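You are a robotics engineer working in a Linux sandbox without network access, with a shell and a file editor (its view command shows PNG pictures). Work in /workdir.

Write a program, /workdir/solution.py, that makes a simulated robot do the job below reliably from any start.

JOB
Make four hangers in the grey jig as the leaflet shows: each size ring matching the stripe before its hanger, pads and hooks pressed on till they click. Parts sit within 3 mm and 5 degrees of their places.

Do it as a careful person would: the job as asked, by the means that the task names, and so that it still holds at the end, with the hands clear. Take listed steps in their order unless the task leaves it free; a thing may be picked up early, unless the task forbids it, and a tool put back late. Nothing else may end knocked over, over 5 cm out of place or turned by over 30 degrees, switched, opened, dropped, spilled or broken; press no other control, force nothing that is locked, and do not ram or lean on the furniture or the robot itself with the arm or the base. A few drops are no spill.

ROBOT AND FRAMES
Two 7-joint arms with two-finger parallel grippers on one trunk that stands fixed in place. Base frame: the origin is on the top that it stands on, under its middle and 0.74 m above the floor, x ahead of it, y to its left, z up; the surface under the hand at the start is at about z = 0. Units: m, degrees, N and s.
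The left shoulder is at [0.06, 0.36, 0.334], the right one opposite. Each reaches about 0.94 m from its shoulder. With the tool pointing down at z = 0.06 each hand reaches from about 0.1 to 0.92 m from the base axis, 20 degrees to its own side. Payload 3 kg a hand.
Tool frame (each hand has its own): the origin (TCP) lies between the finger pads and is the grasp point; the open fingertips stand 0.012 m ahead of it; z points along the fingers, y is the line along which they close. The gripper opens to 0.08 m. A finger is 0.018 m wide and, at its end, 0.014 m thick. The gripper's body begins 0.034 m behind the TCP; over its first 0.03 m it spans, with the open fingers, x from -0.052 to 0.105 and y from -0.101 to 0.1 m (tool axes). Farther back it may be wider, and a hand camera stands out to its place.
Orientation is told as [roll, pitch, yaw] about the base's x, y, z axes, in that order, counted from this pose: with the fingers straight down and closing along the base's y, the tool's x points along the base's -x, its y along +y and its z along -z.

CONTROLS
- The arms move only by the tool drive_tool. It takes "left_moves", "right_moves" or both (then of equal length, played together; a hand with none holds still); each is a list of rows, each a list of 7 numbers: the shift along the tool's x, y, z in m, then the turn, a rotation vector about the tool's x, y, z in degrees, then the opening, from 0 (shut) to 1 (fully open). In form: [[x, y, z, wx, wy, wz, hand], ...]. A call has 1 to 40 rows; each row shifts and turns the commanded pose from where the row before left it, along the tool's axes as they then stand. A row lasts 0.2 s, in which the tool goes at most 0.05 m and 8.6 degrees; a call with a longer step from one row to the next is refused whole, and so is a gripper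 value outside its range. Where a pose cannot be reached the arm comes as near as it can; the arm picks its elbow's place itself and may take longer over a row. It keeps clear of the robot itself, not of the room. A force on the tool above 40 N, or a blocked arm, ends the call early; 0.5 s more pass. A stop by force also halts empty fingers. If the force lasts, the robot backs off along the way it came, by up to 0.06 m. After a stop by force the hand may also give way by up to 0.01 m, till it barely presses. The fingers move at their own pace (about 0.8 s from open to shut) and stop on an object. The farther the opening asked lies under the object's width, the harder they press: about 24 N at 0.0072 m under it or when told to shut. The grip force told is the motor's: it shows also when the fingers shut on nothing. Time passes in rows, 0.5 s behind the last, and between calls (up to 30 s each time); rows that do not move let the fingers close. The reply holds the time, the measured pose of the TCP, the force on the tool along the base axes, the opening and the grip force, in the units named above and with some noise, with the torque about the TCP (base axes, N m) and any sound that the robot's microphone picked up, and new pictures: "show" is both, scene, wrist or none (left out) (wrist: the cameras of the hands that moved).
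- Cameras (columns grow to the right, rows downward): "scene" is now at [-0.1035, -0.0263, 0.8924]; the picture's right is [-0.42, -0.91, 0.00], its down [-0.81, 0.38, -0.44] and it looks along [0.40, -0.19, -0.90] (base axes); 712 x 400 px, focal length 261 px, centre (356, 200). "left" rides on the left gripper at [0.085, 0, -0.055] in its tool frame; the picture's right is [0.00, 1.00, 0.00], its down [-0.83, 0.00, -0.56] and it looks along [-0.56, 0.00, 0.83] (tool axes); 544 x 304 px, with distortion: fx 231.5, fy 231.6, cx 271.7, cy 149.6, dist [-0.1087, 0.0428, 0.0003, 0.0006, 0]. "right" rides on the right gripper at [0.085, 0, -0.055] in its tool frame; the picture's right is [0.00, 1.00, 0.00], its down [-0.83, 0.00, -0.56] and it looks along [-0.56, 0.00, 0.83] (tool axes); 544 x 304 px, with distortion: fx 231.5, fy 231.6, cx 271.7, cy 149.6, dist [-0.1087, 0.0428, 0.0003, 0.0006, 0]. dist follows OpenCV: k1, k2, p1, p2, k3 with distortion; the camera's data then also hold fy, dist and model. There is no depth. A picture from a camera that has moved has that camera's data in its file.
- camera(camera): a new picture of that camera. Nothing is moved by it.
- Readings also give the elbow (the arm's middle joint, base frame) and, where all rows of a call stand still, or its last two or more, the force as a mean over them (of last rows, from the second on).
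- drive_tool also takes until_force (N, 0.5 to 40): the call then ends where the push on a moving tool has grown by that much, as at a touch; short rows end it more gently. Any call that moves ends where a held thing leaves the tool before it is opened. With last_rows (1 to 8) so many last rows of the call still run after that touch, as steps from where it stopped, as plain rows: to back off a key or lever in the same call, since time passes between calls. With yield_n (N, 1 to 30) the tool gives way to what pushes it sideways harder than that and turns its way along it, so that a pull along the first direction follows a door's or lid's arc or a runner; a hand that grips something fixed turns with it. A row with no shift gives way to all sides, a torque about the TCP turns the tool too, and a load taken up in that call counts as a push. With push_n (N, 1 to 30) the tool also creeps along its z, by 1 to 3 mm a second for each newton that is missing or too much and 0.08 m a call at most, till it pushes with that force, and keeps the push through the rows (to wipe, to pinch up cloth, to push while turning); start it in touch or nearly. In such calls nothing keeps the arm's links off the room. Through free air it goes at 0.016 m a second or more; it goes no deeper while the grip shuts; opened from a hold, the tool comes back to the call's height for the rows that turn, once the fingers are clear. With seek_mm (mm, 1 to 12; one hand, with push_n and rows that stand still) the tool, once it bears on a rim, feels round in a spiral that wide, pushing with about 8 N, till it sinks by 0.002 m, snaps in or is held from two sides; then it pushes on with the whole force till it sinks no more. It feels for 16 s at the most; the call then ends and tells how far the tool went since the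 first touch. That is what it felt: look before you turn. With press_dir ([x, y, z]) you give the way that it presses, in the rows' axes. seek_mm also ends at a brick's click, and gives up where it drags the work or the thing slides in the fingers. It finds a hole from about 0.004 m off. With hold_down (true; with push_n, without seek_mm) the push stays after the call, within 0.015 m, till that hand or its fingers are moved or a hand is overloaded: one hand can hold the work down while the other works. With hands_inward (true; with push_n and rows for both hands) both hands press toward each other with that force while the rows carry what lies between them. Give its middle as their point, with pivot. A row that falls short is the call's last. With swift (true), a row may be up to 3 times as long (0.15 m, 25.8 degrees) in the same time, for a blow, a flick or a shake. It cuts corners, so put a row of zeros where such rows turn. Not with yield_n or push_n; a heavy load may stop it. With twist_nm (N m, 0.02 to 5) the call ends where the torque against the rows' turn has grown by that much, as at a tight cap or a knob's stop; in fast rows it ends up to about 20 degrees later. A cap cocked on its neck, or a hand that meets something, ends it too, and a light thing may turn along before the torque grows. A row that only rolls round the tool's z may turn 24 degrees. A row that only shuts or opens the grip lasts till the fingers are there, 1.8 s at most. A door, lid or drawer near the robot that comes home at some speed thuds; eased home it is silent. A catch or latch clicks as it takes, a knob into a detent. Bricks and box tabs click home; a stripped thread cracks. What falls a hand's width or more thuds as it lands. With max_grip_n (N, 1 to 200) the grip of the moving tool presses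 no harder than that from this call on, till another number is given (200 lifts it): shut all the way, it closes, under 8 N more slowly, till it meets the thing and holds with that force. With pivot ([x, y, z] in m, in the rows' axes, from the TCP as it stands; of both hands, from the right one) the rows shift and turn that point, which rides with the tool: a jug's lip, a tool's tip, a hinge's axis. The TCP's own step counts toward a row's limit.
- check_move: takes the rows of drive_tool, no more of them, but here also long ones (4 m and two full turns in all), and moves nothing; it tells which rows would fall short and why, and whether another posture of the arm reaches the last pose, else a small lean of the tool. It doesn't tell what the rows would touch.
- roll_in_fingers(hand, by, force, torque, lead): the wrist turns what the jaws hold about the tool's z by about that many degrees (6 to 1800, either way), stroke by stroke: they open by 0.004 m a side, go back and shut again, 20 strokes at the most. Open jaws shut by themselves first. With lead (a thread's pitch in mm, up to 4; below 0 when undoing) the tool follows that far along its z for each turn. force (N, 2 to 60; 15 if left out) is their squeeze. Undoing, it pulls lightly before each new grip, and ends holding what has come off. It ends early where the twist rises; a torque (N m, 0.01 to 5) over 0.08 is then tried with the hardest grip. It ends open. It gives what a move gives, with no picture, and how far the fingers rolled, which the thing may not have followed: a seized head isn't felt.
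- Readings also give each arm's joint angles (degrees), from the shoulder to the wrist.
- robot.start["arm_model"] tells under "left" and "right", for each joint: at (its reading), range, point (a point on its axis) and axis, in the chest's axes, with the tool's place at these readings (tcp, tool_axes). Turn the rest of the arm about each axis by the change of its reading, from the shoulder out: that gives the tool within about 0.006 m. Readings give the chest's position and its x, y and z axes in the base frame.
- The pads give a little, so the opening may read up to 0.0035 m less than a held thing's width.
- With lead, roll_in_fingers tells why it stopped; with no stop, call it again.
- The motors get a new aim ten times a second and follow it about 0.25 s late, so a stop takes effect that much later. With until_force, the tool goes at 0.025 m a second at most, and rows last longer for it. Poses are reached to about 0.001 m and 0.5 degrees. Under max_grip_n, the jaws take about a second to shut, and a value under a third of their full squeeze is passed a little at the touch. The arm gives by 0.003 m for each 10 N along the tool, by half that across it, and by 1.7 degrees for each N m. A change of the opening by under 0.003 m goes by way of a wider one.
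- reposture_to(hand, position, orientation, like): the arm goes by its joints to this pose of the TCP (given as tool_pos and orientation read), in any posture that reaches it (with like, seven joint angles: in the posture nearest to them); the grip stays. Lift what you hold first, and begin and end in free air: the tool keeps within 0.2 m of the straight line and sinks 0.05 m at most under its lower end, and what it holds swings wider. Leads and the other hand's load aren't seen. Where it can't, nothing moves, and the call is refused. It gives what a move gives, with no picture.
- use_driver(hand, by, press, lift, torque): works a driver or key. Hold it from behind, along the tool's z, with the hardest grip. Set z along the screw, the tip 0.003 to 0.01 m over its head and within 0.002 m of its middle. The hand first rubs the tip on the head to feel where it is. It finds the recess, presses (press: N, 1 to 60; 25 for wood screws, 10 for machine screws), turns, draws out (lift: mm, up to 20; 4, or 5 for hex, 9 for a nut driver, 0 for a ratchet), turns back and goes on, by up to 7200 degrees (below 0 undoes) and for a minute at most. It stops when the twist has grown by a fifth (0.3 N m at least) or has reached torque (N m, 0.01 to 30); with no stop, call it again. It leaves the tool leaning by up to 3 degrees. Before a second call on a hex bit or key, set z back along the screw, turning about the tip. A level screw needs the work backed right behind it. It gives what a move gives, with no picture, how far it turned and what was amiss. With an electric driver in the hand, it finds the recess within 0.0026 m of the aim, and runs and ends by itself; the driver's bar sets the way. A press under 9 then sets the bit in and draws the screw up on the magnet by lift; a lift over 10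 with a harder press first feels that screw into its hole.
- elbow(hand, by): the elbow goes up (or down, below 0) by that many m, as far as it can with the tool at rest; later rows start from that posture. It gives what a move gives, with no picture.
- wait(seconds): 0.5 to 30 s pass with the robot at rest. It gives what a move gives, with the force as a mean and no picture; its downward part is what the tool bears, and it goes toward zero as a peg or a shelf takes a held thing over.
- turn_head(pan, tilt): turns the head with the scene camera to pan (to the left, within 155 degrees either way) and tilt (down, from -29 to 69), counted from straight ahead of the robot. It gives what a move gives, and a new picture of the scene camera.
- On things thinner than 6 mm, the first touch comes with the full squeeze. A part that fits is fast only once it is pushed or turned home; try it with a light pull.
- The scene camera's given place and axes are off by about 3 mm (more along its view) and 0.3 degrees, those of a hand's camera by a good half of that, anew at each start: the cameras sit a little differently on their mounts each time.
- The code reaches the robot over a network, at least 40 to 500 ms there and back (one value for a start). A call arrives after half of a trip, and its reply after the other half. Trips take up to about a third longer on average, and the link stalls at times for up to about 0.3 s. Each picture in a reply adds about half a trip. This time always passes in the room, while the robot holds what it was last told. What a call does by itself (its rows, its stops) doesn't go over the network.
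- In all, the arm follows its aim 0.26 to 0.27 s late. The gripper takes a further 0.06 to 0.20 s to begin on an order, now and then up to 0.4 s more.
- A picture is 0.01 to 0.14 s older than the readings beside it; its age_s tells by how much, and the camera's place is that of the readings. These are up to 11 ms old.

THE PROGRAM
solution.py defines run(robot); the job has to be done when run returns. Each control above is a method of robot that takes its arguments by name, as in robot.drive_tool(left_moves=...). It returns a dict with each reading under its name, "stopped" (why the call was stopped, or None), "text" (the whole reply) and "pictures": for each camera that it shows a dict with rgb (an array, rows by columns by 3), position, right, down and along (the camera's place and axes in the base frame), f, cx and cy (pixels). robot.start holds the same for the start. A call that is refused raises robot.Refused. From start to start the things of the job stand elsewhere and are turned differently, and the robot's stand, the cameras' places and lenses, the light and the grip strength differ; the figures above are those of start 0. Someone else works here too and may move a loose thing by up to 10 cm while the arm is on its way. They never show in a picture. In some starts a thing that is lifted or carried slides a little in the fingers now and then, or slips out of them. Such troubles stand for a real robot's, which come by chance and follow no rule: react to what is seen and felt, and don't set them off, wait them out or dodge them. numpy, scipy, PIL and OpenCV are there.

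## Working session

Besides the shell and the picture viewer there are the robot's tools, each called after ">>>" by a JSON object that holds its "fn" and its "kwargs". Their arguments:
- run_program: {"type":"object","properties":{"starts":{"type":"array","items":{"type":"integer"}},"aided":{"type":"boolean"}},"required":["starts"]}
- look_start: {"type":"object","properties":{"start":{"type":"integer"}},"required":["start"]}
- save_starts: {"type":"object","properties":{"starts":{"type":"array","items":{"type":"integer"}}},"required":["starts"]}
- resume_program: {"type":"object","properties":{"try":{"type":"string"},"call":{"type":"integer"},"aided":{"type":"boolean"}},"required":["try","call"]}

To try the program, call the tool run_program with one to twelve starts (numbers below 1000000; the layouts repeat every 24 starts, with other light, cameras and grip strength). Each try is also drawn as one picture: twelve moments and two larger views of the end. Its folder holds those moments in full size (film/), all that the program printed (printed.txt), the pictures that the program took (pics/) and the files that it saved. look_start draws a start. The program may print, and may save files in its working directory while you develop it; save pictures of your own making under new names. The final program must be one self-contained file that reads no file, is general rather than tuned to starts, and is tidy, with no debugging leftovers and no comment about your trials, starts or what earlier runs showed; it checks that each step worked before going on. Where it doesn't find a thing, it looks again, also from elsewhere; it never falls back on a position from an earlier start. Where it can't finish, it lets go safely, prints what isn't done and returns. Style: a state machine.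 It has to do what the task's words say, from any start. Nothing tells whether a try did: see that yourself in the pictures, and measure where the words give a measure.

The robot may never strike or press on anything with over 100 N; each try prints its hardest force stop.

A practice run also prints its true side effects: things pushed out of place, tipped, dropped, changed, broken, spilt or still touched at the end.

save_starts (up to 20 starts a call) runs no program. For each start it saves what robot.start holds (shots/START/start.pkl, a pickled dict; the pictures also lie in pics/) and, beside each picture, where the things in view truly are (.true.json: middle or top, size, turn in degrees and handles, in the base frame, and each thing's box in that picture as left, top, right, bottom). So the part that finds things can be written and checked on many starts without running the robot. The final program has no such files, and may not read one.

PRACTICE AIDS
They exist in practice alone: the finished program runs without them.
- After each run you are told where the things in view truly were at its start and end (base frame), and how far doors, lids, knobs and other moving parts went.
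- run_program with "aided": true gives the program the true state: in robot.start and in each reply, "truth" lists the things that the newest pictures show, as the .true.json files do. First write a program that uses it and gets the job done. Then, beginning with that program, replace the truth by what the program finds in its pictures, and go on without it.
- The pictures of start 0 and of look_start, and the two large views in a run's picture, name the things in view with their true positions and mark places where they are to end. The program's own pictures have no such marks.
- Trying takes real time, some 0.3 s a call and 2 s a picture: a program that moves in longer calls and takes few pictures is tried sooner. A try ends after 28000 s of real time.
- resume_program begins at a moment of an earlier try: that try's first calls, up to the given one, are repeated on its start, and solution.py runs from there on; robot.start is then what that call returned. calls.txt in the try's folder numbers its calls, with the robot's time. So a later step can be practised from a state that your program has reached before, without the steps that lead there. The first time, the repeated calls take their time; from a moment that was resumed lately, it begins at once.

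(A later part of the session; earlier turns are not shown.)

```bash
cd /workdir && cat src/d_kin.py src/e_view.py src/f_world.py
```

```text
# ------------------------------------------------------------------------------------------------ arm kinematics

UPPER_ARM, ELBOW_OFFSET, FOREARM, WRIST_OFFSET, HAND_LENGTH = 0.316, 0.0825, 0.384, 0.088, 0.207
JOINT_FRAMES = [pose(), pose(axes=turn(X, -90)), pose((0, -UPPER_ARM, 0), turn(X, 90)),
                pose((ELBOW_OFFSET, 0, 0), turn(X, 90)), pose((-ELBOW_OFFSET, FOREARM, 0), turn(X, -90)),
                pose(axes=turn(X, 90)), pose((WRIST_OFFSET, 0, 0), turn(X, 90))]

# Balls that cover the links: joint frame (7 is the tool's), x, y, z, radius.
BALLS = np.array(
    [(0, 0, -0.07, 0, 0.06), (1, 0, 0, 0.07, 0.06), (1, 0, 0, 0, 0.06), (1, 0, -0.07, 0.04, 0.058),
     (1, 0, -0.14, 0, 0.06), (2, 0, 0, -0.1, 0.06), (2, 0.03, 0.04, -0.04, 0.055), (3, 0, 0, -0.055, 0.056),
     (3, 0, 0, 0.055, 0.056), (3, -0.06, 0.06, 0.02, 0.058),
     (4, 0, 0, -0.26, 0.058), (4, 0, 0.02, -0.2, 0.055), (4, 0, 0.075, -0.14, 0.036), (4, 0, 0.085, -0.08, 0.038),
     (4, 0, 0.075, 0, 0.055), (5, 0, 0, 0, 0.055), (5, 0.088, 0.03, 0, 0.054), (5, 0.088, -0.03, 0, 0.05),
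     (7, 0, 0, -0.13, 0.048), (7, 0, 0.07, -0.13, 0.03), (7, 0, -0.07, -0.13, 0.03), (7, 0.092, 0, -0.068, 0.023),
     (7, -0.038, 0, -0.066, 0.026)]
    + [(7, 0, y, z, 0.03) for y in np.linspace(-0.082, 0.082, 6) for z in (-0.057, -0.098)]
    + [(7, 0, y, -0.006, 0.022) for y in np.linspace(-0.045, 0.045, 5)])
UPPER_BALLS, FOREARM_BALLS, OUTER_BALLS, HAND_BALLS = slice(0, 6), slice(10, 14), slice(13, None), slice(19, None)
LINK_BALLS, MOVING_BALLS = slice(5, 19), slice(5, None)


def about_z(angles):
    frames = np.tile(np.eye(4), (len(angles), 1, 1))
    frames[:, 0, 0] = frames[:, 1, 1] = np.cos(angles)
    frames[:, 1, 0] = np.sin(angles)
    frames[:, 0, 1] = -np.sin(angles)
    return frames


def ball_gap(a, b):
    """The least gap between two sets of balls (..., n, 4)."""
    apart = norm(a[..., :, None, :3] - b[..., None, :, :3]) - a[..., :, None, 3] - b[..., None, :, 3]
    return apart.min((-1, -2))


class Kinematics:
    """Forward and inverse kinematics of one arm, in the degrees of its joint readings."""

    def __init__(self, side, start):
        model = start["arm_model"][side]
        mirror = -1 if side == "left" else 1
        self.shoulder = np.add(model["point"][0], start["chest position"])
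        self.low, self.high = np.array(model["range"], float).T
        self.sign = np.array([mirror, 1, mirror, -1, mirror, -1, mirror])
        self.zero = np.array([0, 0, 0, 0, 0, 180, 180])

    def frames(self, joints):
        """The seven joint frames and the tool's frame for each row of joint angles."""
        angles = np.radians(np.atleast_2d(joints) * self.sign + self.zero)
        frames = [pose(self.shoulder)]
        for joint, angle in zip(JOINT_FRAMES, angles.T):
            frames.append(frames[-1] @ joint @ about_z(angle))
        return np.stack(frames[1:] + [frames[-1] @ pose((0, 0, HAND_LENGTH))], axis=1)

    def tool(self, joints):
        return self.frames(joints)[0, 7]

    def balls(self, joints, table=BALLS):
        frames = self.frames(joints)[:, table[:, 0].astype(int)]
        centres = np.einsum("nkij,kj->nki", frames[..., :3, :3], table[:, 1:4]) + frames[..., :3, 3]
        return np.concatenate([centres, np.broadcast_to(table[:, 4:], centres.shape[:2] + (1,))], axis=2)

    def slack(self, joints):
        return np.minimum(joints - self.low, self.high - joints)

    def postures(self, tool):
        """The postures with an untwisted upper arm that reach a tool frame, at small steps of the last joint."""
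        last = np.radians(np.arange(self.low[6], self.high[6], 2.0) * self.sign[6] + self.zero[6])
        wrist = tool @ pose((0, 0, -HAND_LENGTH)) @ about_z(-last) @ inverse(JOINT_FRAMES[6])
        back = np.einsum("nji,nj->ni", wrist[:, :3, :3], self.shoulder - wrist[:, :3, 3])
        upper, fore = np.hypot(UPPER_ARM, ELBOW_OFFSET), np.hypot(FOREARM, ELBOW_OFFSET)
        found = []
        with np.errstate(invalid="ignore", divide="ignore"):
            inner = np.arccos((upper ** 2 + fore ** 2 - norm(back) ** 2) / (2 * upper * fore))
            q4 = inner - np.pi - np.arctan(ELBOW_OFFSET / UPPER_ARM) - np.arctan(ELBOW_OFFSET / FOREARM)
            side = ELBOW_OFFSET * (1 - np.cos(q4)) - UPPER_ARM * np.sin(q4)
            along = ELBOW_OFFSET * np.sin(q4) - UPPER_ARM * np.cos(q4) - FOREARM
            twist = np.arcsin(back[:, 2] / side)
            for q5 in (twist, np.pi - twist):
                q6 = np.arctan2(along, side * np.cos(q5)) - np.arctan2(back[:, 1], back[:, 0])
                lower = (JOINT_FRAMES[3] @ about_z(q4) @ JOINT_FRAMES[4] @ about_z(q5) @ JOINT_FRAMES[5] @ about_z(q6))
                axes = wrist[:, :3, :3] @ lower[:, :3, :3].transpose(0, 2, 1)
                for way in (1, -1):
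                    q1 = np.arctan2(way * axes[:, 1, 2], way * axes[:, 0, 2])
                    q3 = np.arctan2(way * axes[:, 2, 1], -way * axes[:, 2, 0])
                    found.append(np.column_stack([q1, way * np.arccos(axes[:, 2, 2]), q3, q4, q5, q6, last]))
        joints = (np.degrees(np.vstack(found)) - self.zero) * self.sign
        joints = joints[np.isfinite(joints).all(1)]
        joints = (joints - self.low) % 360 + self.low
        return joints[(self.slack(joints).min(1) > 0) & (abs(joints[:, 2]) < 90)]

    def follow(self, joints, goals):
        """The postures through which the least joint motion leads along straight lines through tool frames."""
        path = [joints]
        for goal in goals:
            start = self.tool(path[-1])
            shift, rotation = goal[:3, 3] - start[:3, 3], spin_of(goal[:3, :3] @ start[:3, :3].T)
            count = int(max(norm(shift) / 0.02, norm(rotation) / 0.1)) + 1
            for part in list(np.arange(1, count + 1) / count) + [1.0]:
                aim = pose(start[:3, 3] + part * shift, spin(part * rotation) @ start[:3, :3])
                path.append(self.step_toward(path[-1], aim))
            if norm(self.tool(path[-1])[:3, 3] - goal[:3, 3]) > 0.001:
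                return None

    def step_toward(self, joints, aim):
        frames = self.frames(joints)[0]
        axes, here = frames[:7, :3, 2], frames[7]
        jacobian = np.hstack([np.cross(axes, here[:3, 3] - frames[:7, :3, 3]), axes]).T
        error = np.concatenate([aim[:3, 3] - here[:3, 3], spin_of(aim[:3, :3] @ here[:3, :3].T)])
        change = jacobian.T @ np.linalg.solve(jacobian @ jacobian.T + 1e-5 * np.eye(6), error)
        return joints + np.degrees(change) * self.sign


# ---------------------------------------------------------------------------------------------------- pictures

OPPONENTS = np.array([(1, 0), (-0.5, 0.866), (-0.5, -0.866)], np.float32)
HUES = {"yellow": 50, "red": 0, "green": 132, "blue": -143}


@dataclass
class Lens:
    """What is learnt about one camera: how it really sits on its mount, its colour cast and how vivid it is."""
    offset: np.ndarray = field(default_factory=pose)
    cast: np.ndarray = field(default_factory=lambda: np.zeros(2, np.float32))
    vividness: float = 1.0


class View:
    """A picture with its camera's pose and with the robot's own parts that stand before it."""

    def __init__(self, picture, lens, blockers=()):
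        axes = Rotation.from_matrix(np.column_stack([picture[k] for k in ("right", "down", "along")])).as_matrix()
        self.told = pose(picture["position"], axes)
        self.lens, self.blockers = lens, list(blockers)
        self.focus = float(picture["f"]), float(picture.get("fy", picture["f"]))
        self.centre = float(picture["cx"]), float(picture["cy"])
        self.distortion = [float(value) for value in picture.get("dist", np.zeros(5))]
        self.rgb = np.asarray(picture["rgb"], np.float32)
        self.smooth = cv2.GaussianBlur(self.rgb, (0, 0), 0.7)
        self.memory = {}

    @property
    def frame(self):
        return self.told @ self.lens.offset

    @property
    def eye(self):
        return self.frame[:3, 3]

    def project(self, points):
        return self.pixels(*np.moveaxis(to_local(self.frame, points), -1, 0))

    def pixels(self, right, down, along):
        along = np.maximum(along, 1e-3)
        x, y = np.clip(right / along, -4, 4), np.clip(down / along, -4, 4)
        k1, k2, p1, p2, k3 = self.distortion
        r2 = x * x + y * y
        stretch = 1 + r2 * (k1 + r2 * (k2 + r2 * k3)) + 2 * (p2 * x + p1 * y)
        return np.stack([(x * stretch + p2 * r2) * self.focus[0] + self.centre[0],
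                         (y * stretch + p1 * r2) * self.focus[1] + self.centre[1]], axis=-1)

    def outline(self, things):
        """A mask of the pixels that the things cover."""
        mask = np.zeros(self.rgb.shape[:2], np.uint8)
        for thing in things:
            for piece in thing.shape.pieces:
                corners = to_world(thing.frame, piece)
                if to_local(self.frame, corners)[:, 2].max() > 0.02:
                    pixels = np.round(self.project(corners) * 16).astype(np.int32)
                    cv2.fillConvexPoly(mask, cv2.convexHull(pixels), 1, shift=4)
        return mask

    @cached_property
    def free(self):
        free = 1 - cv2.dilate(self.outline(self.blockers), np.ones((7, 7), np.uint8))
        return np.pad(free[3:-3, 3:-3], 3)

    def shows(self, points, things=()):
        """Which points lie in the picture and are hidden neither by the robot nor by one of the things."""
        shown = sample(self.free, self.project(points)) > 0
        eye, middle = self.eye, points.mean(0)
        line, spread = np.linspace(eye, middle, 16), norm(points - middle).max() + norm(middle - eye) / 30
        for thing in things:
            if thing.distance(line).min() < spread:
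                shown &= ~thing.hides(eye, points + 1.5 * MM * unit(eye - points))
        return shown

    @property
    def chroma(self):
        """Two colour coordinates for each pixel (toward red, toward yellow) that do not depend on the shading."""
        return (np.log(self.smooth + 8) @ OPPONENTS - self.lens.cast) / self.lens.vividness


def sample(image, pixels):
    flat = np.asarray(pixels, np.float32).reshape(-1, 2)
    width = min(len(flat), 1024) + 1
    rows = np.concatenate([flat, np.zeros((width - len(flat) % width, 2), np.float32)]).reshape(-1, width, 2)
    values = cv2.remap(image, rows, None, cv2.INTER_LINEAR).reshape((-1,) + image.shape[2:])
    return values[:len(flat)].reshape(np.shape(pixels)[:-1] + image.shape[2:])


def tinted(chroma, hue, least, spread=16):
    """How surely (0 to 1) a chroma has a hue and is at least that strong."""
    off = (np.degrees(np.arctan2(chroma[..., 1], chroma[..., 0])) - hue + 180) % 360 - 180
    return ramp(norm(chroma), 0.7 * least, 1.3 * least) * ramp(abs(off), 1.4 * spread, 0.6 * spread)


def ramp(values, none, full):
    return np.clip((values - none) / (full - none), 0, 1).astype(np.float32)


# ------------------------------------------------------------------------------------------ the model of the room

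KIT = {("body", ""): 4, ("pad", ""): 8, ("hook", ""): 4, **{("ring", colour): 1 for colour in HUES}}


class World:
    """All that the robot has to keep clear of."""

    def __init__(self, shoulders):
        self.mounts = [Thing("post", POST, pose(), 0.003)]
        self.mounts += [Thing("column", COLUMN, pose((x, y, 0)), 0.01) for x, y, _ in shoulders]
        self.table = Thing("table", TABLE, pose(), 0.001)
        self.jig = None
        self.room, self.boards, self.parts = [], [], []

    def set_jig(self, frame):
        self.jig = Thing("jig", JIG, frame, 0.001)
        self.room = [Thing("leaflet", LEAFLET, frame, 0.008), Thing("boxes", BOXES, frame, 0.0015),
                     Thing("clothes", CLOTHES, frame, 0.003)]
        self.room += [Thing("wall", shape, frame, 0.01) for shape in (WALLS, SHELF, RAIL)]

    @property
    def supports(self):
        return [self.table] + self.boards + ([self.jig] if self.jig else [])

    def missing(self, name):
        """How many such parts of the kit have not been found."""
        return KIT[name] - sum(part.name == name for part in self.parts)

    def without(self, *parts):
        world = copy.copy(self)
        world.parts = [part for part in self.parts if part not in parts]
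        return world

    def things(self, *left_out):
        return [thing for thing in self.mounts + self.supports + self.room + self.parts if thing not in left_out]

    def near(self, point, reach, *left_out):
        distances = {thing: thing.distance(point) for thing in self.things(*left_out)}
        return sorted((thing for thing in distances if distances[thing] < reach), key=distances.get)

    def screens(self, point, *left_out):
        """The things that may hide a place from a camera."""
        return [thing for thing in self.near(point, 0.16, *left_out)
                if thing.kind not in ("table", "wall", "clothes", "leaflet")]

    def gaps(self, balls, *left_out):
        """For each row of balls, the least gap to a thing."""
        flat = balls.reshape(-1, 4)
        gaps = np.full(len(flat), 0.05)
        for thing in self.things(*left_out):
            local = to_local(thing.frame, flat[:, :3])
            close = (abs(local - thing.shape.middle) - thing.shape.half).max(1) - flat[:, 3] < gaps
            if close.any():
                gaps[close] = np.minimum(gaps[close], thing.shape.distance(local[close]) - flat[close, 3])
        return gaps.reshape(balls.shape[:-1]).min(-1)

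    def overhang(self, points, far_side=True):
        """How far points lie outside the free part of the table top; negative within it."""
        flat = to_local(self.jig.frame, points)[..., :2]
        return np.maximum(TABLE_SPAN[0] - flat, flat - TABLE_SPAN[1] - (not far_side, 0)).max(-1)

    def floor(self, points):
        """The heights of the supports under points."""
        above, below = 100 * Z, points * (1, 1, 0)
        return 100 * (1 - np.min([thing.shape.entry(to_local(thing.frame, above), to_local(thing.frame, below))[0]
                                  for thing in self.supports], axis=0))

    def free_spots(self, part, count=3):
        """Level places with the most room round them, not far from a part."""
        xs, ys = (np.arange(low + 0.07, high - 0.07, 0.02) for low, high in TABLE_SPAN.T)
        spots = to_world(self.jig.frame, [(x, y, 0) for x in xs for y in ys])
        spots[:, 2] = self.floor(spots)
        level = spots[:, 2] < 0.01
        for offset in lathe([(14, 0), (28, 0), (part.shape.radius / MM + 12, 0)], 10):
            level &= abs(self.floor(spots + offset) - spots[:, 2]) < MM
        spots = spots[level]
        rooms = [thing.distance(spots + 0.015 * Z) / (0.13 if thing.top[2] > 0.035 else 0.06)
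                 for thing in self.things(part, *self.supports)]
        rooms += [mount.distance(spots + 0.1 * Z) / 0.25 for mount in self.mounts if mount.kind == "column"]
        costs = norm(spots - part.middle) - np.minimum(np.min(rooms, axis=0), 1)
        chosen = []
        for spot in spots[np.argsort(costs)]:
            if len(chosen) < count and all(norm(spot - other) > 0.15 for other in chosen):
                chosen.append(spot)
        return chosen
```

```bash
cd /workdir && cat src/m_arm.py src/n_plan.py
```

```text
# -------------------------------------------------------------------------------------------------------- arms

FULL_OPENING = 0.08
TRAVEL_GAP = 0.012
PARKED = np.array([-60.0, -40, 0, 150, 0, 70, -45])


class Trouble(Exception):
    """A step that did not go as planned."""


class Arm:
    """One arm with its gripper and camera: it plans its own postures and paths and carries them out."""

    def __init__(self, robot, side, kinematics, world):
        self.robot, self.side, self.kinematics, self.world = robot, side, kinematics, world
        self.lens = Lens()
        self.other = None
        self.held, self.hold = None, None
        self.opening = FULL_OPENING
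        self.way_back, self.barred = [], []
        self.read(robot.start)

    def read(self, reply):
        axes = Rotation.from_euler("xyz", reply[f"{self.side}_orientation"], degrees=True).as_matrix() @ DOWN
        self.tool = pose(reply[f"{self.side}_tool_pos"], axes)
        self.joints = np.array(reply[f"{self.side}_joint angles"], float)
        self.width = reply[f"{self.side}_width"]
        self.force = np.array(reply[f"{self.side}_wrist_force"], float)
        return reply

    def look(self):
        """Takes a picture. The camera's pose tells the tool's more exactly than the readings do."""
        view = View(self.robot.camera(camera=self.side)["pictures"][self.side], self.lens)
        self.tool = view.told @ inverse(CAMERA_MOUNT)
        view.blockers.append(hand_at(self.tool, self.width, with_palm=False))
        return view

    # Planning.

    def ball_table(self, part, hold):
        if part is None:
            return BALLS
        balls = PART_BALLS[part.kind]
        return np.vstack([BALLS, np.column_stack([np.full(len(balls), 7), to_world(hold, balls[:, :3]), balls[:, 3]])])

    def gaps(self, postures, which, part=None, hold=None, beside=None):
        """The room that each posture leaves, with a part in the hand and the other arm in a given posture."""
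        balls = self.kinematics.balls(postures, self.ball_table(part, hold))
        other = self.other.kinematics.balls(PARKED if beside is None else beside)
        return np.minimum.reduce([self.world.gaps(balls[:, which], part), ball_gap(balls, other) - 0.02,
                                  ball_gap(balls[:, UPPER_BALLS], balls[:, OUTER_BALLS]),
                                  ball_gap(balls[:, FOREARM_BALLS], balls[:, HAND_BALLS]) + TRAVEL_GAP])

    def strain(self, postures):
        """A cost that grows near the joints' limits, with a low elbow and with a twisted forearm."""
        limits = (12 / np.maximum(self.kinematics.slack(postures), 0.1)).sum(-1)
        return limits + ((postures[..., [1, 2, 4]] / (70, 90, 80)) ** 2).sum(-1)

    def way_out(self, frames, near, part=None, hold=None):
        """The cost of straight moves through the tool frames, and the posture at the last, which lies in free air."""
        postures = self.kinematics.postures(frames[0])
        costs = self.strain(postures) + abs(postures - near).max(1) / 120
        order = np.argsort(costs)[:60:2]
        if not len(order):
            return np.inf, None
        for index in order[self.gaps(postures[order], LINK_BALLS) > TRAVEL_GAP][:9:3]:
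            path = self.kinematics.follow(postures[index], frames[1:])
            if (path is not None and self.kinematics.slack(path).min() > 2
                    and all(abs(path[-1] - barred).max() > 12 for barred in self.barred)
                    and self.gaps(path, LINK_BALLS).min() > TRAVEL_GAP
                    and self.gaps(path[-1], MOVING_BALLS, part, hold)[0] > TRAVEL_GAP + 0.002):
                return costs[index] + self.strain(path).max() - self.strain(path[0]), path[-1]
        return np.inf, None

    def is_free(self, start, goal, over_table):
        path = np.linspace(start, goal, int(abs(goal - start).max() / 2.5) + 2)
        places = self.kinematics.frames(path)[:, 7, :3, 3]
        if over_table:
            overhang = self.world.overhang(places)
            if overhang.max() > max(overhang[0], overhang[-1], -0.04) + 0.005:
                return False
        gaps = self.gaps(path, MOVING_BALLS, self.held, self.hold, self.other.joints)
        return (gaps >= np.minimum(TRAVEL_GAP, gaps[0] - 0.002 + 0.1 * norm(places - places[0]))).all()

    def waypoints(self, goal, extra):
        """Postures above both ends of a journey, above its middle, drawn in toward the shoulder, and some at random."""
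        ends = [self.joints, goal]
        tools = [self.kinematics.tool(end) for end in ends]
        halfway = self.kinematics.tool(np.mean(ends, 0))
        middle = pose((tools[0][:3, 3] + tools[1][:3, 3]) / 2, halfway[:3, :3])
        starts = list(zip(ends, tools)) + [(np.mean(ends, 0), middle), (np.mean(ends, 0), halfway)]
        paths = [self.kinematics.follow(joints, [shifted(tool, by)]) for joints, tool in starts
                 for by in (0.05 * Z, 0.12 * Z, 0.05 * (Z - X), 0.12 * (Z - X), -0.1 * X, -0.2 * X)]
        found = [path[-1] for path in paths if path is not None]
        found += [np.r_[end[0] + end[2], PARKED[1:6], end[6]] for end in ends] + [PARKED]
        random = np.random.default_rng(0)
        found += list(random.choice(np.array(found), extra) + random.normal(size=(extra, 7)) * (20, 15, 10, 20, 20, 20, 40))
        found = np.array([joints for joints in found if self.kinematics.slack(joints).min() > 2])
        return found[self.gaps(found, MOVING_BALLS, self.held, self.hold, self.other.joints) > TRAVEL_GAP]

    def route(self, goal, over_table=False, extra=0):
        if self.is_free(self.joints, goal, over_table):
            return [goal]
        nodes = np.vstack([self.joints, goal, self.waypoints(goal, extra)])
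        effort = 50 + abs(nodes[:, None] - nodes).max(2) + 0.2 * abs(nodes[:, None] - nodes).sum(2)
        queue, reached = [(0, 0, [0])], set()
        while queue:
            _, spent, trail = heapq.heappop(queue)
            last = trail[-1]
            if last in reached or len(trail) > 1 and not self.is_free(nodes[trail[-2]], nodes[last], over_table):
                continue
            if last == 1:
                return list(nodes[trail[1:]])
            reached.add(last)
            for node in set(range(len(nodes))) - reached:
                total = spent + effort[last, node]
                heapq.heappush(queue, (total + effort[node, 1] * (node != 1), total, trail + [node]))
        return None

    # Moving.

    def bar(self, posture, why):
        """Keeps later plans away from a posture that turned out to be of no use."""
        self.barred.append(posture)
        return Trouble(f"the {self.side} arm {why}")

    def travel(self, goal):
        """Goes to a posture through free air. A held part stays above the table where that is possible."""
        if abs(goal - self.joints).max() < 0.3:
            return
        route = (self.held and self.route(goal, over_table=True)) or self.route(goal) or self.route(goal, extra=120)
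        if not (route and all(self.swing(posture) for posture in route)):
            raise self.bar(goal, "has no free path")

    def swing(self, goal, splits=2):
        """One move by the joints, halved if it is too wide for one call. Returns whether the robot took it."""
        tools = self.kinematics.frames(np.linspace(self.joints, goal, 20))[:, 7]
        places = tools[:, :3, 3]
        if splits and (norm(places - np.linspace(places[0], places[-1], 20)).max() > 0.17
                       or places[:, 2].min() < places[[0, -1], 2].min() - 0.04):
            return self.swing((self.joints + goal) / 2, splits - 1) and self.swing(goal, splits - 1)
        angles = Rotation.from_matrix(tools[-1, :3, :3] @ DOWN).as_euler("xyz", degrees=True)
        try:
            reply = self.read(self.robot.reposture_to(hand=self.side, position=places[-1].tolist(),
                                                      orientation=angles.tolist(), like=goal.tolist()))
        except self.robot.Refused:
            return False
        if reply["stopped"]:
            raise self.bar(goal, f"was stopped: {reply['stopped']}")
        return True

    def park(self):
        if abs(self.joints - PARKED).max() > 5:
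            self.travel(PARKED)

    def rows(self, frames, step):
        rows, here = [], self.tool
        for frame in frames:
            shift, rotation = frame[:3, 3] - here[:3, 3], spin_of(inverse(here) @ frame)
            count = int(max(norm(shift) / step, np.degrees(norm(rotation)) / 8)) + 1
            for k in range(count):
                axes = here[:3, :3] @ spin(rotation * k / count)
                rows.append([*(shift @ axes / count), *(np.degrees(rotation) / count), self.opening / FULL_OPENING])
            here = frame
        return np.array(rows).tolist()

    def drive(self, rows, **options):
        try:
            return self.read(self.robot.drive_tool(**{f"{self.side}_moves": rows}, **options))
        except self.robot.Refused as refusal:
            raise Trouble(f"a move of the {self.side} hand was refused: {refusal}") from refusal

    def can_glide(self, frames):
        return "every row is in reach" in self.robot.check_move(**{f"{self.side}_moves": self.rows(frames, 0.03)})

    def glide(self, frames, step=0.03):
        """Straight moves through free air."""
        reply = self.drive(self.rows(frames, step))
        if reply["stopped"] or norm(self.tool[:3, 3] - frames[-1][:3, 3]) > 0.015:
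            raise Trouble(reply["stopped"] or f"the {self.side} hand fell short")

    def withdraw(self):
        """Goes back out to free air the way that the hand came in."""
        frames, self.way_back = [frame for frame in self.way_back if frame[2, 3] > self.tool[2, 3] + MM], []
        if frames:
            self.glide(frames, 0.02)

    def feel(self, frames, force, step=0.005):
        """Slow straight moves that end at a touch."""
        return self.drive(self.rows(frames, step), until_force=force)

    def stay(self, count=1, **options):
        return self.drive([[0, 0, 0, 0, 0, 0, self.opening / FULL_OPENING]] * count, **options)

    def set_fingers(self, opening):
        self.opening = min(opening, FULL_OPENING)
        return self.stay()

    def aim(self, target, distance, unlike=(), yaws=range(0, 360, 30), pitches=(0, 17, 34, 55), hidden_by=()):
        """The cost and posture of the best view of a target from another side than the given views."""
        best = (np.inf, None)
        options = []
        marks = target + 0.008 * np.vstack([X, -X, Y, -Y, Z])
        for yaw, pitch in itertools.product(yaws, pitches):
            tool = pose(target, tool_axes(yaw, pitch)) @ pose(-to_world(CAMERA_MOUNT, distance * Z))
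            eye = (tool @ CAMERA_MOUNT)[:3, 3]
            apart = min([angle_between(eye - target, view.eye - target) for view in unlike], default=90)
            hidden = np.any([thing.hides(eye, marks) for thing in hidden_by], axis=0).mean()
            cost = max(0, 45 - apart) / 5 + 20 * hidden + max(0, 30 - angle_between(eye - target, Z)) / 20
            options.append((cost, norm(spin_of(inverse(self.tool) @ tool)), tool))
        for cost, turning, tool in sorted(options, key=lambda option: option[0] + option[1] / 3):
            if cost + turning / 3 + 2 > best[0]:
                break
            effort, posture = self.way_out([tool], self.joints)
            best = min(best, (cost + effort, posture), key=lambda option: option[0])
        return best

    def view(self, target, distances, **wishes):
        """Takes a picture of a target from a good place, if there is one: a list of one view or none."""
        for _ in range(3):
            best = (np.inf, None)
            for distance in distances:
                if best[0] > 8:
                    best = min(best, self.aim(target, distance, **wishes), key=lambda option: option[0])
            if best[1] is None:
                break
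            with suppress(Trouble):
                self.travel(best[1])
                return [self.look()]
        return []


# ------------------------------------------------------------------------------------------------ grasp planning

PITCHES = (0, -12, 12, -24, 24, -35, 35, 44, 52)
STEEPEST = 56
CARRY_HEIGHT = 0.085
EASY_APPROACH = 1.7
ROUGH_POINTS = {"pad": (0, 0, 0.009), "ring": (0, 0, 0.006), "hook": (0, 0, 0.05)}
TURNS_IN_SEAT = {"body": (0, 180), "pad": (0, 180), "ring": range(0, 360, 30), "hook": (0,)}


@dataclass(eq=False)
class Seat:
    """The place of one part: in the jig, or on the body in another seat."""
    label: str
    name: tuple
    place: np.ndarray
    under: "Seat" = None
    part: Thing = None

    @property
    def frame(self):
        return self.under.part.frame @ self.place if self.under else self.place


@dataclass
class Grasp:
    """The frames of tool and part, the point gripped and the part's width there. A rough grasp may turn the part."""
    cost: float
    tool: np.ndarray
    frame: np.ndarray
    point: np.ndarray
    width: float
    rough: bool

    @property
    def hold(self):
        return inverse(self.tool) @ self.frame

    @property
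    def slant(self):
        return angle_between(-self.tool[:3, 2], self.frame[:3, 2])

    @property
    def can_seat(self):
        return self.slant < STEEPEST and not self.rough


@dataclass
class Approach:
    """Tool frames from a contact out to free air, the opening of the empty hand, and the posture at the outer end."""
    cost: float
    frames: list
    opening: float
    posture: np.ndarray
    seat: Seat = None


def grips(part):
    """Where a part can be gripped, in its own frame: cost, point, closing line, width, and whether only roughly."""
    level_lines = [turn(Z, angle)[:, 0] @ part.frame[:3, :3] for angle in range(0, 180, 15)]
    diameters = list(unit(np.cross(Z, level_lines))) if abs(part.tilt - 90) > 30 else []
    if abs(part.tilt - 90) < 85:
        diameters += [turn(Z, angle) @ unit(np.cross(Z, part.frame[2, :3])) for angle in (0, -10, 10)]
    found = {"body": [(0, 55, Y, 12), (3, 76, X, 8)],
             "pad": [(0, 11, Y, 20.6), (1, 11, X, 40), (2, 9, Z, 18)],
             "ring": [(0, 6, line, 22) for line in diameters] + [(2, 6, Z, 12)],
             "hook": [(0, 61, Y, 5.4), (1, 67, Y, 5.4)] + [(2, 12, line, 15.6) for line in diameters]}[part.kind]
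    for cost, height, line, width in found:
        yield cost, height * MM * Z, line, width * MM, False
    if part.kind != "body":
        point = 0.063 * Z if part.kind == "hook" and part.tilt < 60 else np.array(ROUGH_POINTS[part.kind])
        between = part.shape.points[norm(part.shape.points - point) < 0.026]
        for line in level_lines:
            yield 5, point, line, 2 * abs((between - point) @ line).max(), True


def grasps(part):
    """Ways to take a part, the best first. The fingertips stay above its foot, both as it lies and when set upright."""
    found = []
    corners = to_world(part.frame, part.shape.corners)
    sides_up = [part.frame] + [part.frame @ pose(2 * part.shape.middle, turn(X, 180))] * (part.kind == "ring")
    for (cost, point, line, width, rough), side in itertools.product(grips(part), (1, -1)):
        point, line = to_world(part.frame, point), side * part.frame[:3, :3] @ line
        if abs(line[2]) > 0.7:
            continue
        ahead = unit(np.cross(line, -Z))
        straight = np.column_stack([ahead, line, np.cross(ahead, line)])
        inward = -part.frame[:3, 2] @ straight
        for pitch in PITCHES + (np.degrees(np.arctan(inward[0] / (inward[2] + 1e-9))),) * (2 < part.tilt < 178):
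            axes = straight @ turn(Y, pitch)
            frame = min(sides_up, key=lambda option: option[:3, 2] @ axes[:, 2])
            lean, slant = angle_between(-axes[:, 2], Z), angle_between(-axes[:, 2], frame[:3, 2])
            place = point.copy()
            for up in [Z] + [frame[:3, 2]] * (slant < STEEPEST and not rough):
                tips = place @ up + (FINGERTIP @ axes.T @ up).min()
                place += up * max(0, (corners @ up).min() + 1.5 * MM - tips)
            if lean < STEEPEST:
                price = cost + (lean / 40) ** 2 + (min(slant, STEEPEST) / 35) ** 2
                found.append(Grasp(price, pose(place, axes), frame, point, width, rough))
    return sorted(found, key=lambda grasp: grasp.cost)


def eased(grasp, things):
    """The grasp, shifted within the finger pads as little as gives the hand room; or None."""
    ahead = unit(grasp.tool[:3, 0] * (1, 1, 0))
    shifts = np.array([aside * ahead + lift * Z for aside in (0, -2.5, 2.5, -5, 5, -8, 8) for lift in (0, 2, 4.5, 7)]) * MM
    across, _, deep = to_local(grasp.tool, grasp.point - shifts).T
    costs = norm(shifts) / 0.005 + 400 * (np.maximum(deep - 0.009, 0) + np.maximum(abs(across) - 0.006, 0))
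    usable = (abs(across) < 0.0085) & (deep < 0.0115)
    points = to_world(grasp.tool, hand_at(grasp.tool, grasp.width + 0.005).shape.corners)
    for thing in things:
        if usable.any():
            usable[usable] = thing.distance(points + shifts[usable, None]).min(1) > thing.margin
    while usable.any():
        index = np.where(usable, costs, np.inf).argmin()
        hand = hand_at(shifted(grasp.tool, shifts[index]), grasp.width + 0.005)
        lack = next((lack for lack in (thing.margin - hand.gap(thing) for thing in things) if lack > 0), None)
        if lack is None:
            return replace(grasp, cost=grasp.cost + costs[index], tool=hand.frame)
        usable &= norm(shifts - shifts[index]) > 2 * lack
    return None


def passes(mover, frames, things, touching=False):
    """Whether a thing that rides on the tool keeps clear of others. One that starts in touch must only come no nearer."""
    places = [place for a, b in zip(frames, frames[1:])
              for place in np.linspace(a[:3, 3], b[:3, 3], int(norm(b[:3, 3] - a[:3, 3]) / 0.012) + 2)]
    for thing in things:
        least, safe_till = None, -1
        for place in places:
            gone = norm(place - places[0])
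            if gone > safe_till:
                gap = replace(mover, frame=shifted(mover.frame, place - places[0])).gap(thing)
                if least is None:
                    least = min(gap - 1.5 * MM, thing.margin) if touching else thing.margin
                if gap < least:
                    return False
                safe_till = gone + 0.7 * (gap - least)
    return True


def hover_above(arm, world, part, there, hold, frame, way):
    """The lowest tool frame above another from which the hand can travel, with the part or leaving it there."""
    balls = arm.ball_table(part, hold)[HAND_BALLS]
    lowest = max(CARRY_HEIGHT - replace(part, frame=frame @ hold).bottom, 0.005)
    for rise in (0, 0.015, 0.035, 0.06, 0.09, 0.12):
        hover = shifted(frame, (lowest + rise) * way / way[2])
        centres = to_world(hover, balls[:, 1:4])
        beside_part = (there.distance(centres) - balls[:, 4])[:len(BALLS[HAND_BALLS])]
        if min(world.gaps(np.column_stack([centres, balls[:, 4]]), part), beside_part.min()) > TRAVEL_GAP + 0.004:
            return hover
    return None


def approach(arm, world, part, grasp, tool, near, seat=None):
    """A way between free air and a tool frame, both for the empty hand and for the hand with the part; or None."""
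    there = replace(part, frame=tool @ grasp.hold, margin=MM)
    things = world.near(tool[:3, 3], 0.2, part)
    if not (len(arm.kinematics.postures(tool)) and passes(hand_at(tool, grasp.width + 0.005), [tool, tool], things + [there])):
        return None
    up, back = unit(Z - tool[:3, 1] * tool[2, 1]), -tool[:3, 2]
    ways = [(seat.frame[:3, 2], Z)] if seat else [(up, Z)] + [(back, Z), (back, back)] * (angle_between(up, back) > 5)
    for first, then in ways:
        frames = [tool, shifted(tool, 0.035 * first)]
        frames.append(hover_above(arm, world, part, there, grasp.hold, frames[1], then))
        if frames[2] is None or not passes(there, frames, [t for t in things if not (seat and t.gap(there) < MM)], True):
            continue
        effort, posture = arm.way_out(frames, near, part, grasp.hold)
        for cost, play in ((0, 0.008), (0.7, 0.0045), (1, 0.019), (2, 0.0025)) if posture is not None else ():
            opening = grasp.width + 2 * play
            if opening < FULL_OPENING and passes(hand_at(tool, opening), frames, things + [there]):
                return Approach(cost + effort / 3, frames, opening, posture, seat)
    return None


def seat_goals(part, grasp, seats):
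    """Tool frames, with their cost and seat, that put a held part into one of the seats."""
    return [(0.1 * rank, seat.frame @ pose(axes=turn(Z, yaw)) @ inverse(grasp.hold), seat)
            for rank, seat in enumerate(seats) for yaw in TURNS_IN_SEAT[part.kind] if grasp.can_seat]


def spot_goals(part, grasp, spots):
    """Tool frames, with their cost, that set a held part down on one of the spots, as near to upright as may be."""
    found = []
    steady = not grasp.rough or part.tilt < 10
    for stance in [grasp.hold[:3, :3].T] * (grasp.slant < STEEPEST) + [tool_axes(0, pitch) for pitch in (0, -33, -36, 25, 50)]:
        held = replace(part, frame=pose(axes=stance) @ grasp.hold)
        height = -min(held.bottom, hand_at(pose(axes=stance), grasp.width + 0.016, False).bottom - 1.2 * MM)
        fall = height + held.bottom
        if part.kind in ("pad", "ring"):
            cost = held.tilt / 20 + 3 * (held.tilt > 30)
        else:
            cost = held.tilt / 4 if steady and held.tilt < 10 and fall < MM else 9 + (1 - abs(held.frame[2, 1])) * 20
        tools = about_z(np.radians(range(0, 360, 45))) @ pose(height * Z - held.middle * (X + Y), stance)
        found += [(cost + fall / 0.004 + rank / 2, tool, None) for rank, spot in enumerate(spots) for tool in pose(spot) @ tools]
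    return found


def plan_picking(arm, world, part, grasp):
    """The eased grasp and its approach, or None."""
    grasp = eased(grasp, world.near(grasp.point, 0.2, part))
    picking = grasp and approach(arm, world, part, grasp, grasp.tool, arm.joints)
    return picking and (grasp, picking)


def settled(part, world):
    """The part as it comes to rest when it is let go just above a level place."""
    ups = [turn(X, side * tilt)[2] for tilt, _ in RESTS[part.kind] for side in (1, -1)]
    up = max((part.frame[:3, :3] @ up for up in ups), key=lambda up: up[2])
    tipping = pose(part.middle, turn(unit(np.cross(up, Z)), angle_between(up, Z))) @ pose(-part.middle)
    part = replace(part, frame=tipping @ part.frame)
    return replace(part, frame=shifted(part.frame, (world.floor(part.middle[None])[0] - part.bottom) * Z))


def can_take_again(arm, world, part):
    """Whether a part that is set down so can then be taken in a way that suits its seat."""
    part = settled(part, world)
    suited = [grasp for grasp in grasps(part) if grasp.slant < 46 and not grasp.rough][:2]
    return any(plan_picking(hand, world, part, grasp) for grasp in suited for hand in (arm, arm.other))


def plan_placing(arm, world, part, grasp, goals, near, limit=np.inf):
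    """The cheapest approach that brings a held part to one of the goals; or None."""
    here = arm.kinematics.tool(near)
    options = [(cost + norm(spin_of(inverse(here) @ tool)) / 5, tool, seat) for cost, tool, seat in goals]
    best = None
    for cost, tool, seat in sorted(options, key=lambda option: option[0])[:32]:
        if cost + EASY_APPROACH > limit:
            break
        placing = approach(arm, world, part, grasp, tool, near, seat)
        if placing and cost + placing.cost < limit:
            if not seat and not can_take_again(arm, world.without(part), replace(part, frame=tool @ grasp.hold)):
                cost += 8
            if cost + placing.cost < limit:
                best = replace(placing, cost=cost + placing.cost)
                limit = best.cost
    return best


def plan_transfer(arms, world, part, goals_for):
    """The arm, the grasp and the two approaches that bring a part to one of its goals most easily; or None."""
    best, limit, patience = None, 40, 12
    options = [(grasp.cost + min((goal[0] for goal in goals_for(grasp)), default=np.inf), grasp) for grasp in grasps(part)]
    for least, planned in sorted(options, key=lambda option: option[0]):
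        for rank, arm in enumerate(arms):
            taken = patience > 0 and least + rank + 2 * EASY_APPROACH < limit and plan_picking(arm, world, part, planned)
            if taken:
                grasp, picking = taken
                spent = grasp.cost + rank + picking.cost
                placing = plan_placing(arm, world, part, grasp, goals_for(grasp), picking.posture, limit - spent)
                patience -= 1 if best else 0.3
                if placing:
                    best, limit = (arm, grasp, picking, placing), spent + placing.cost
    return best
```

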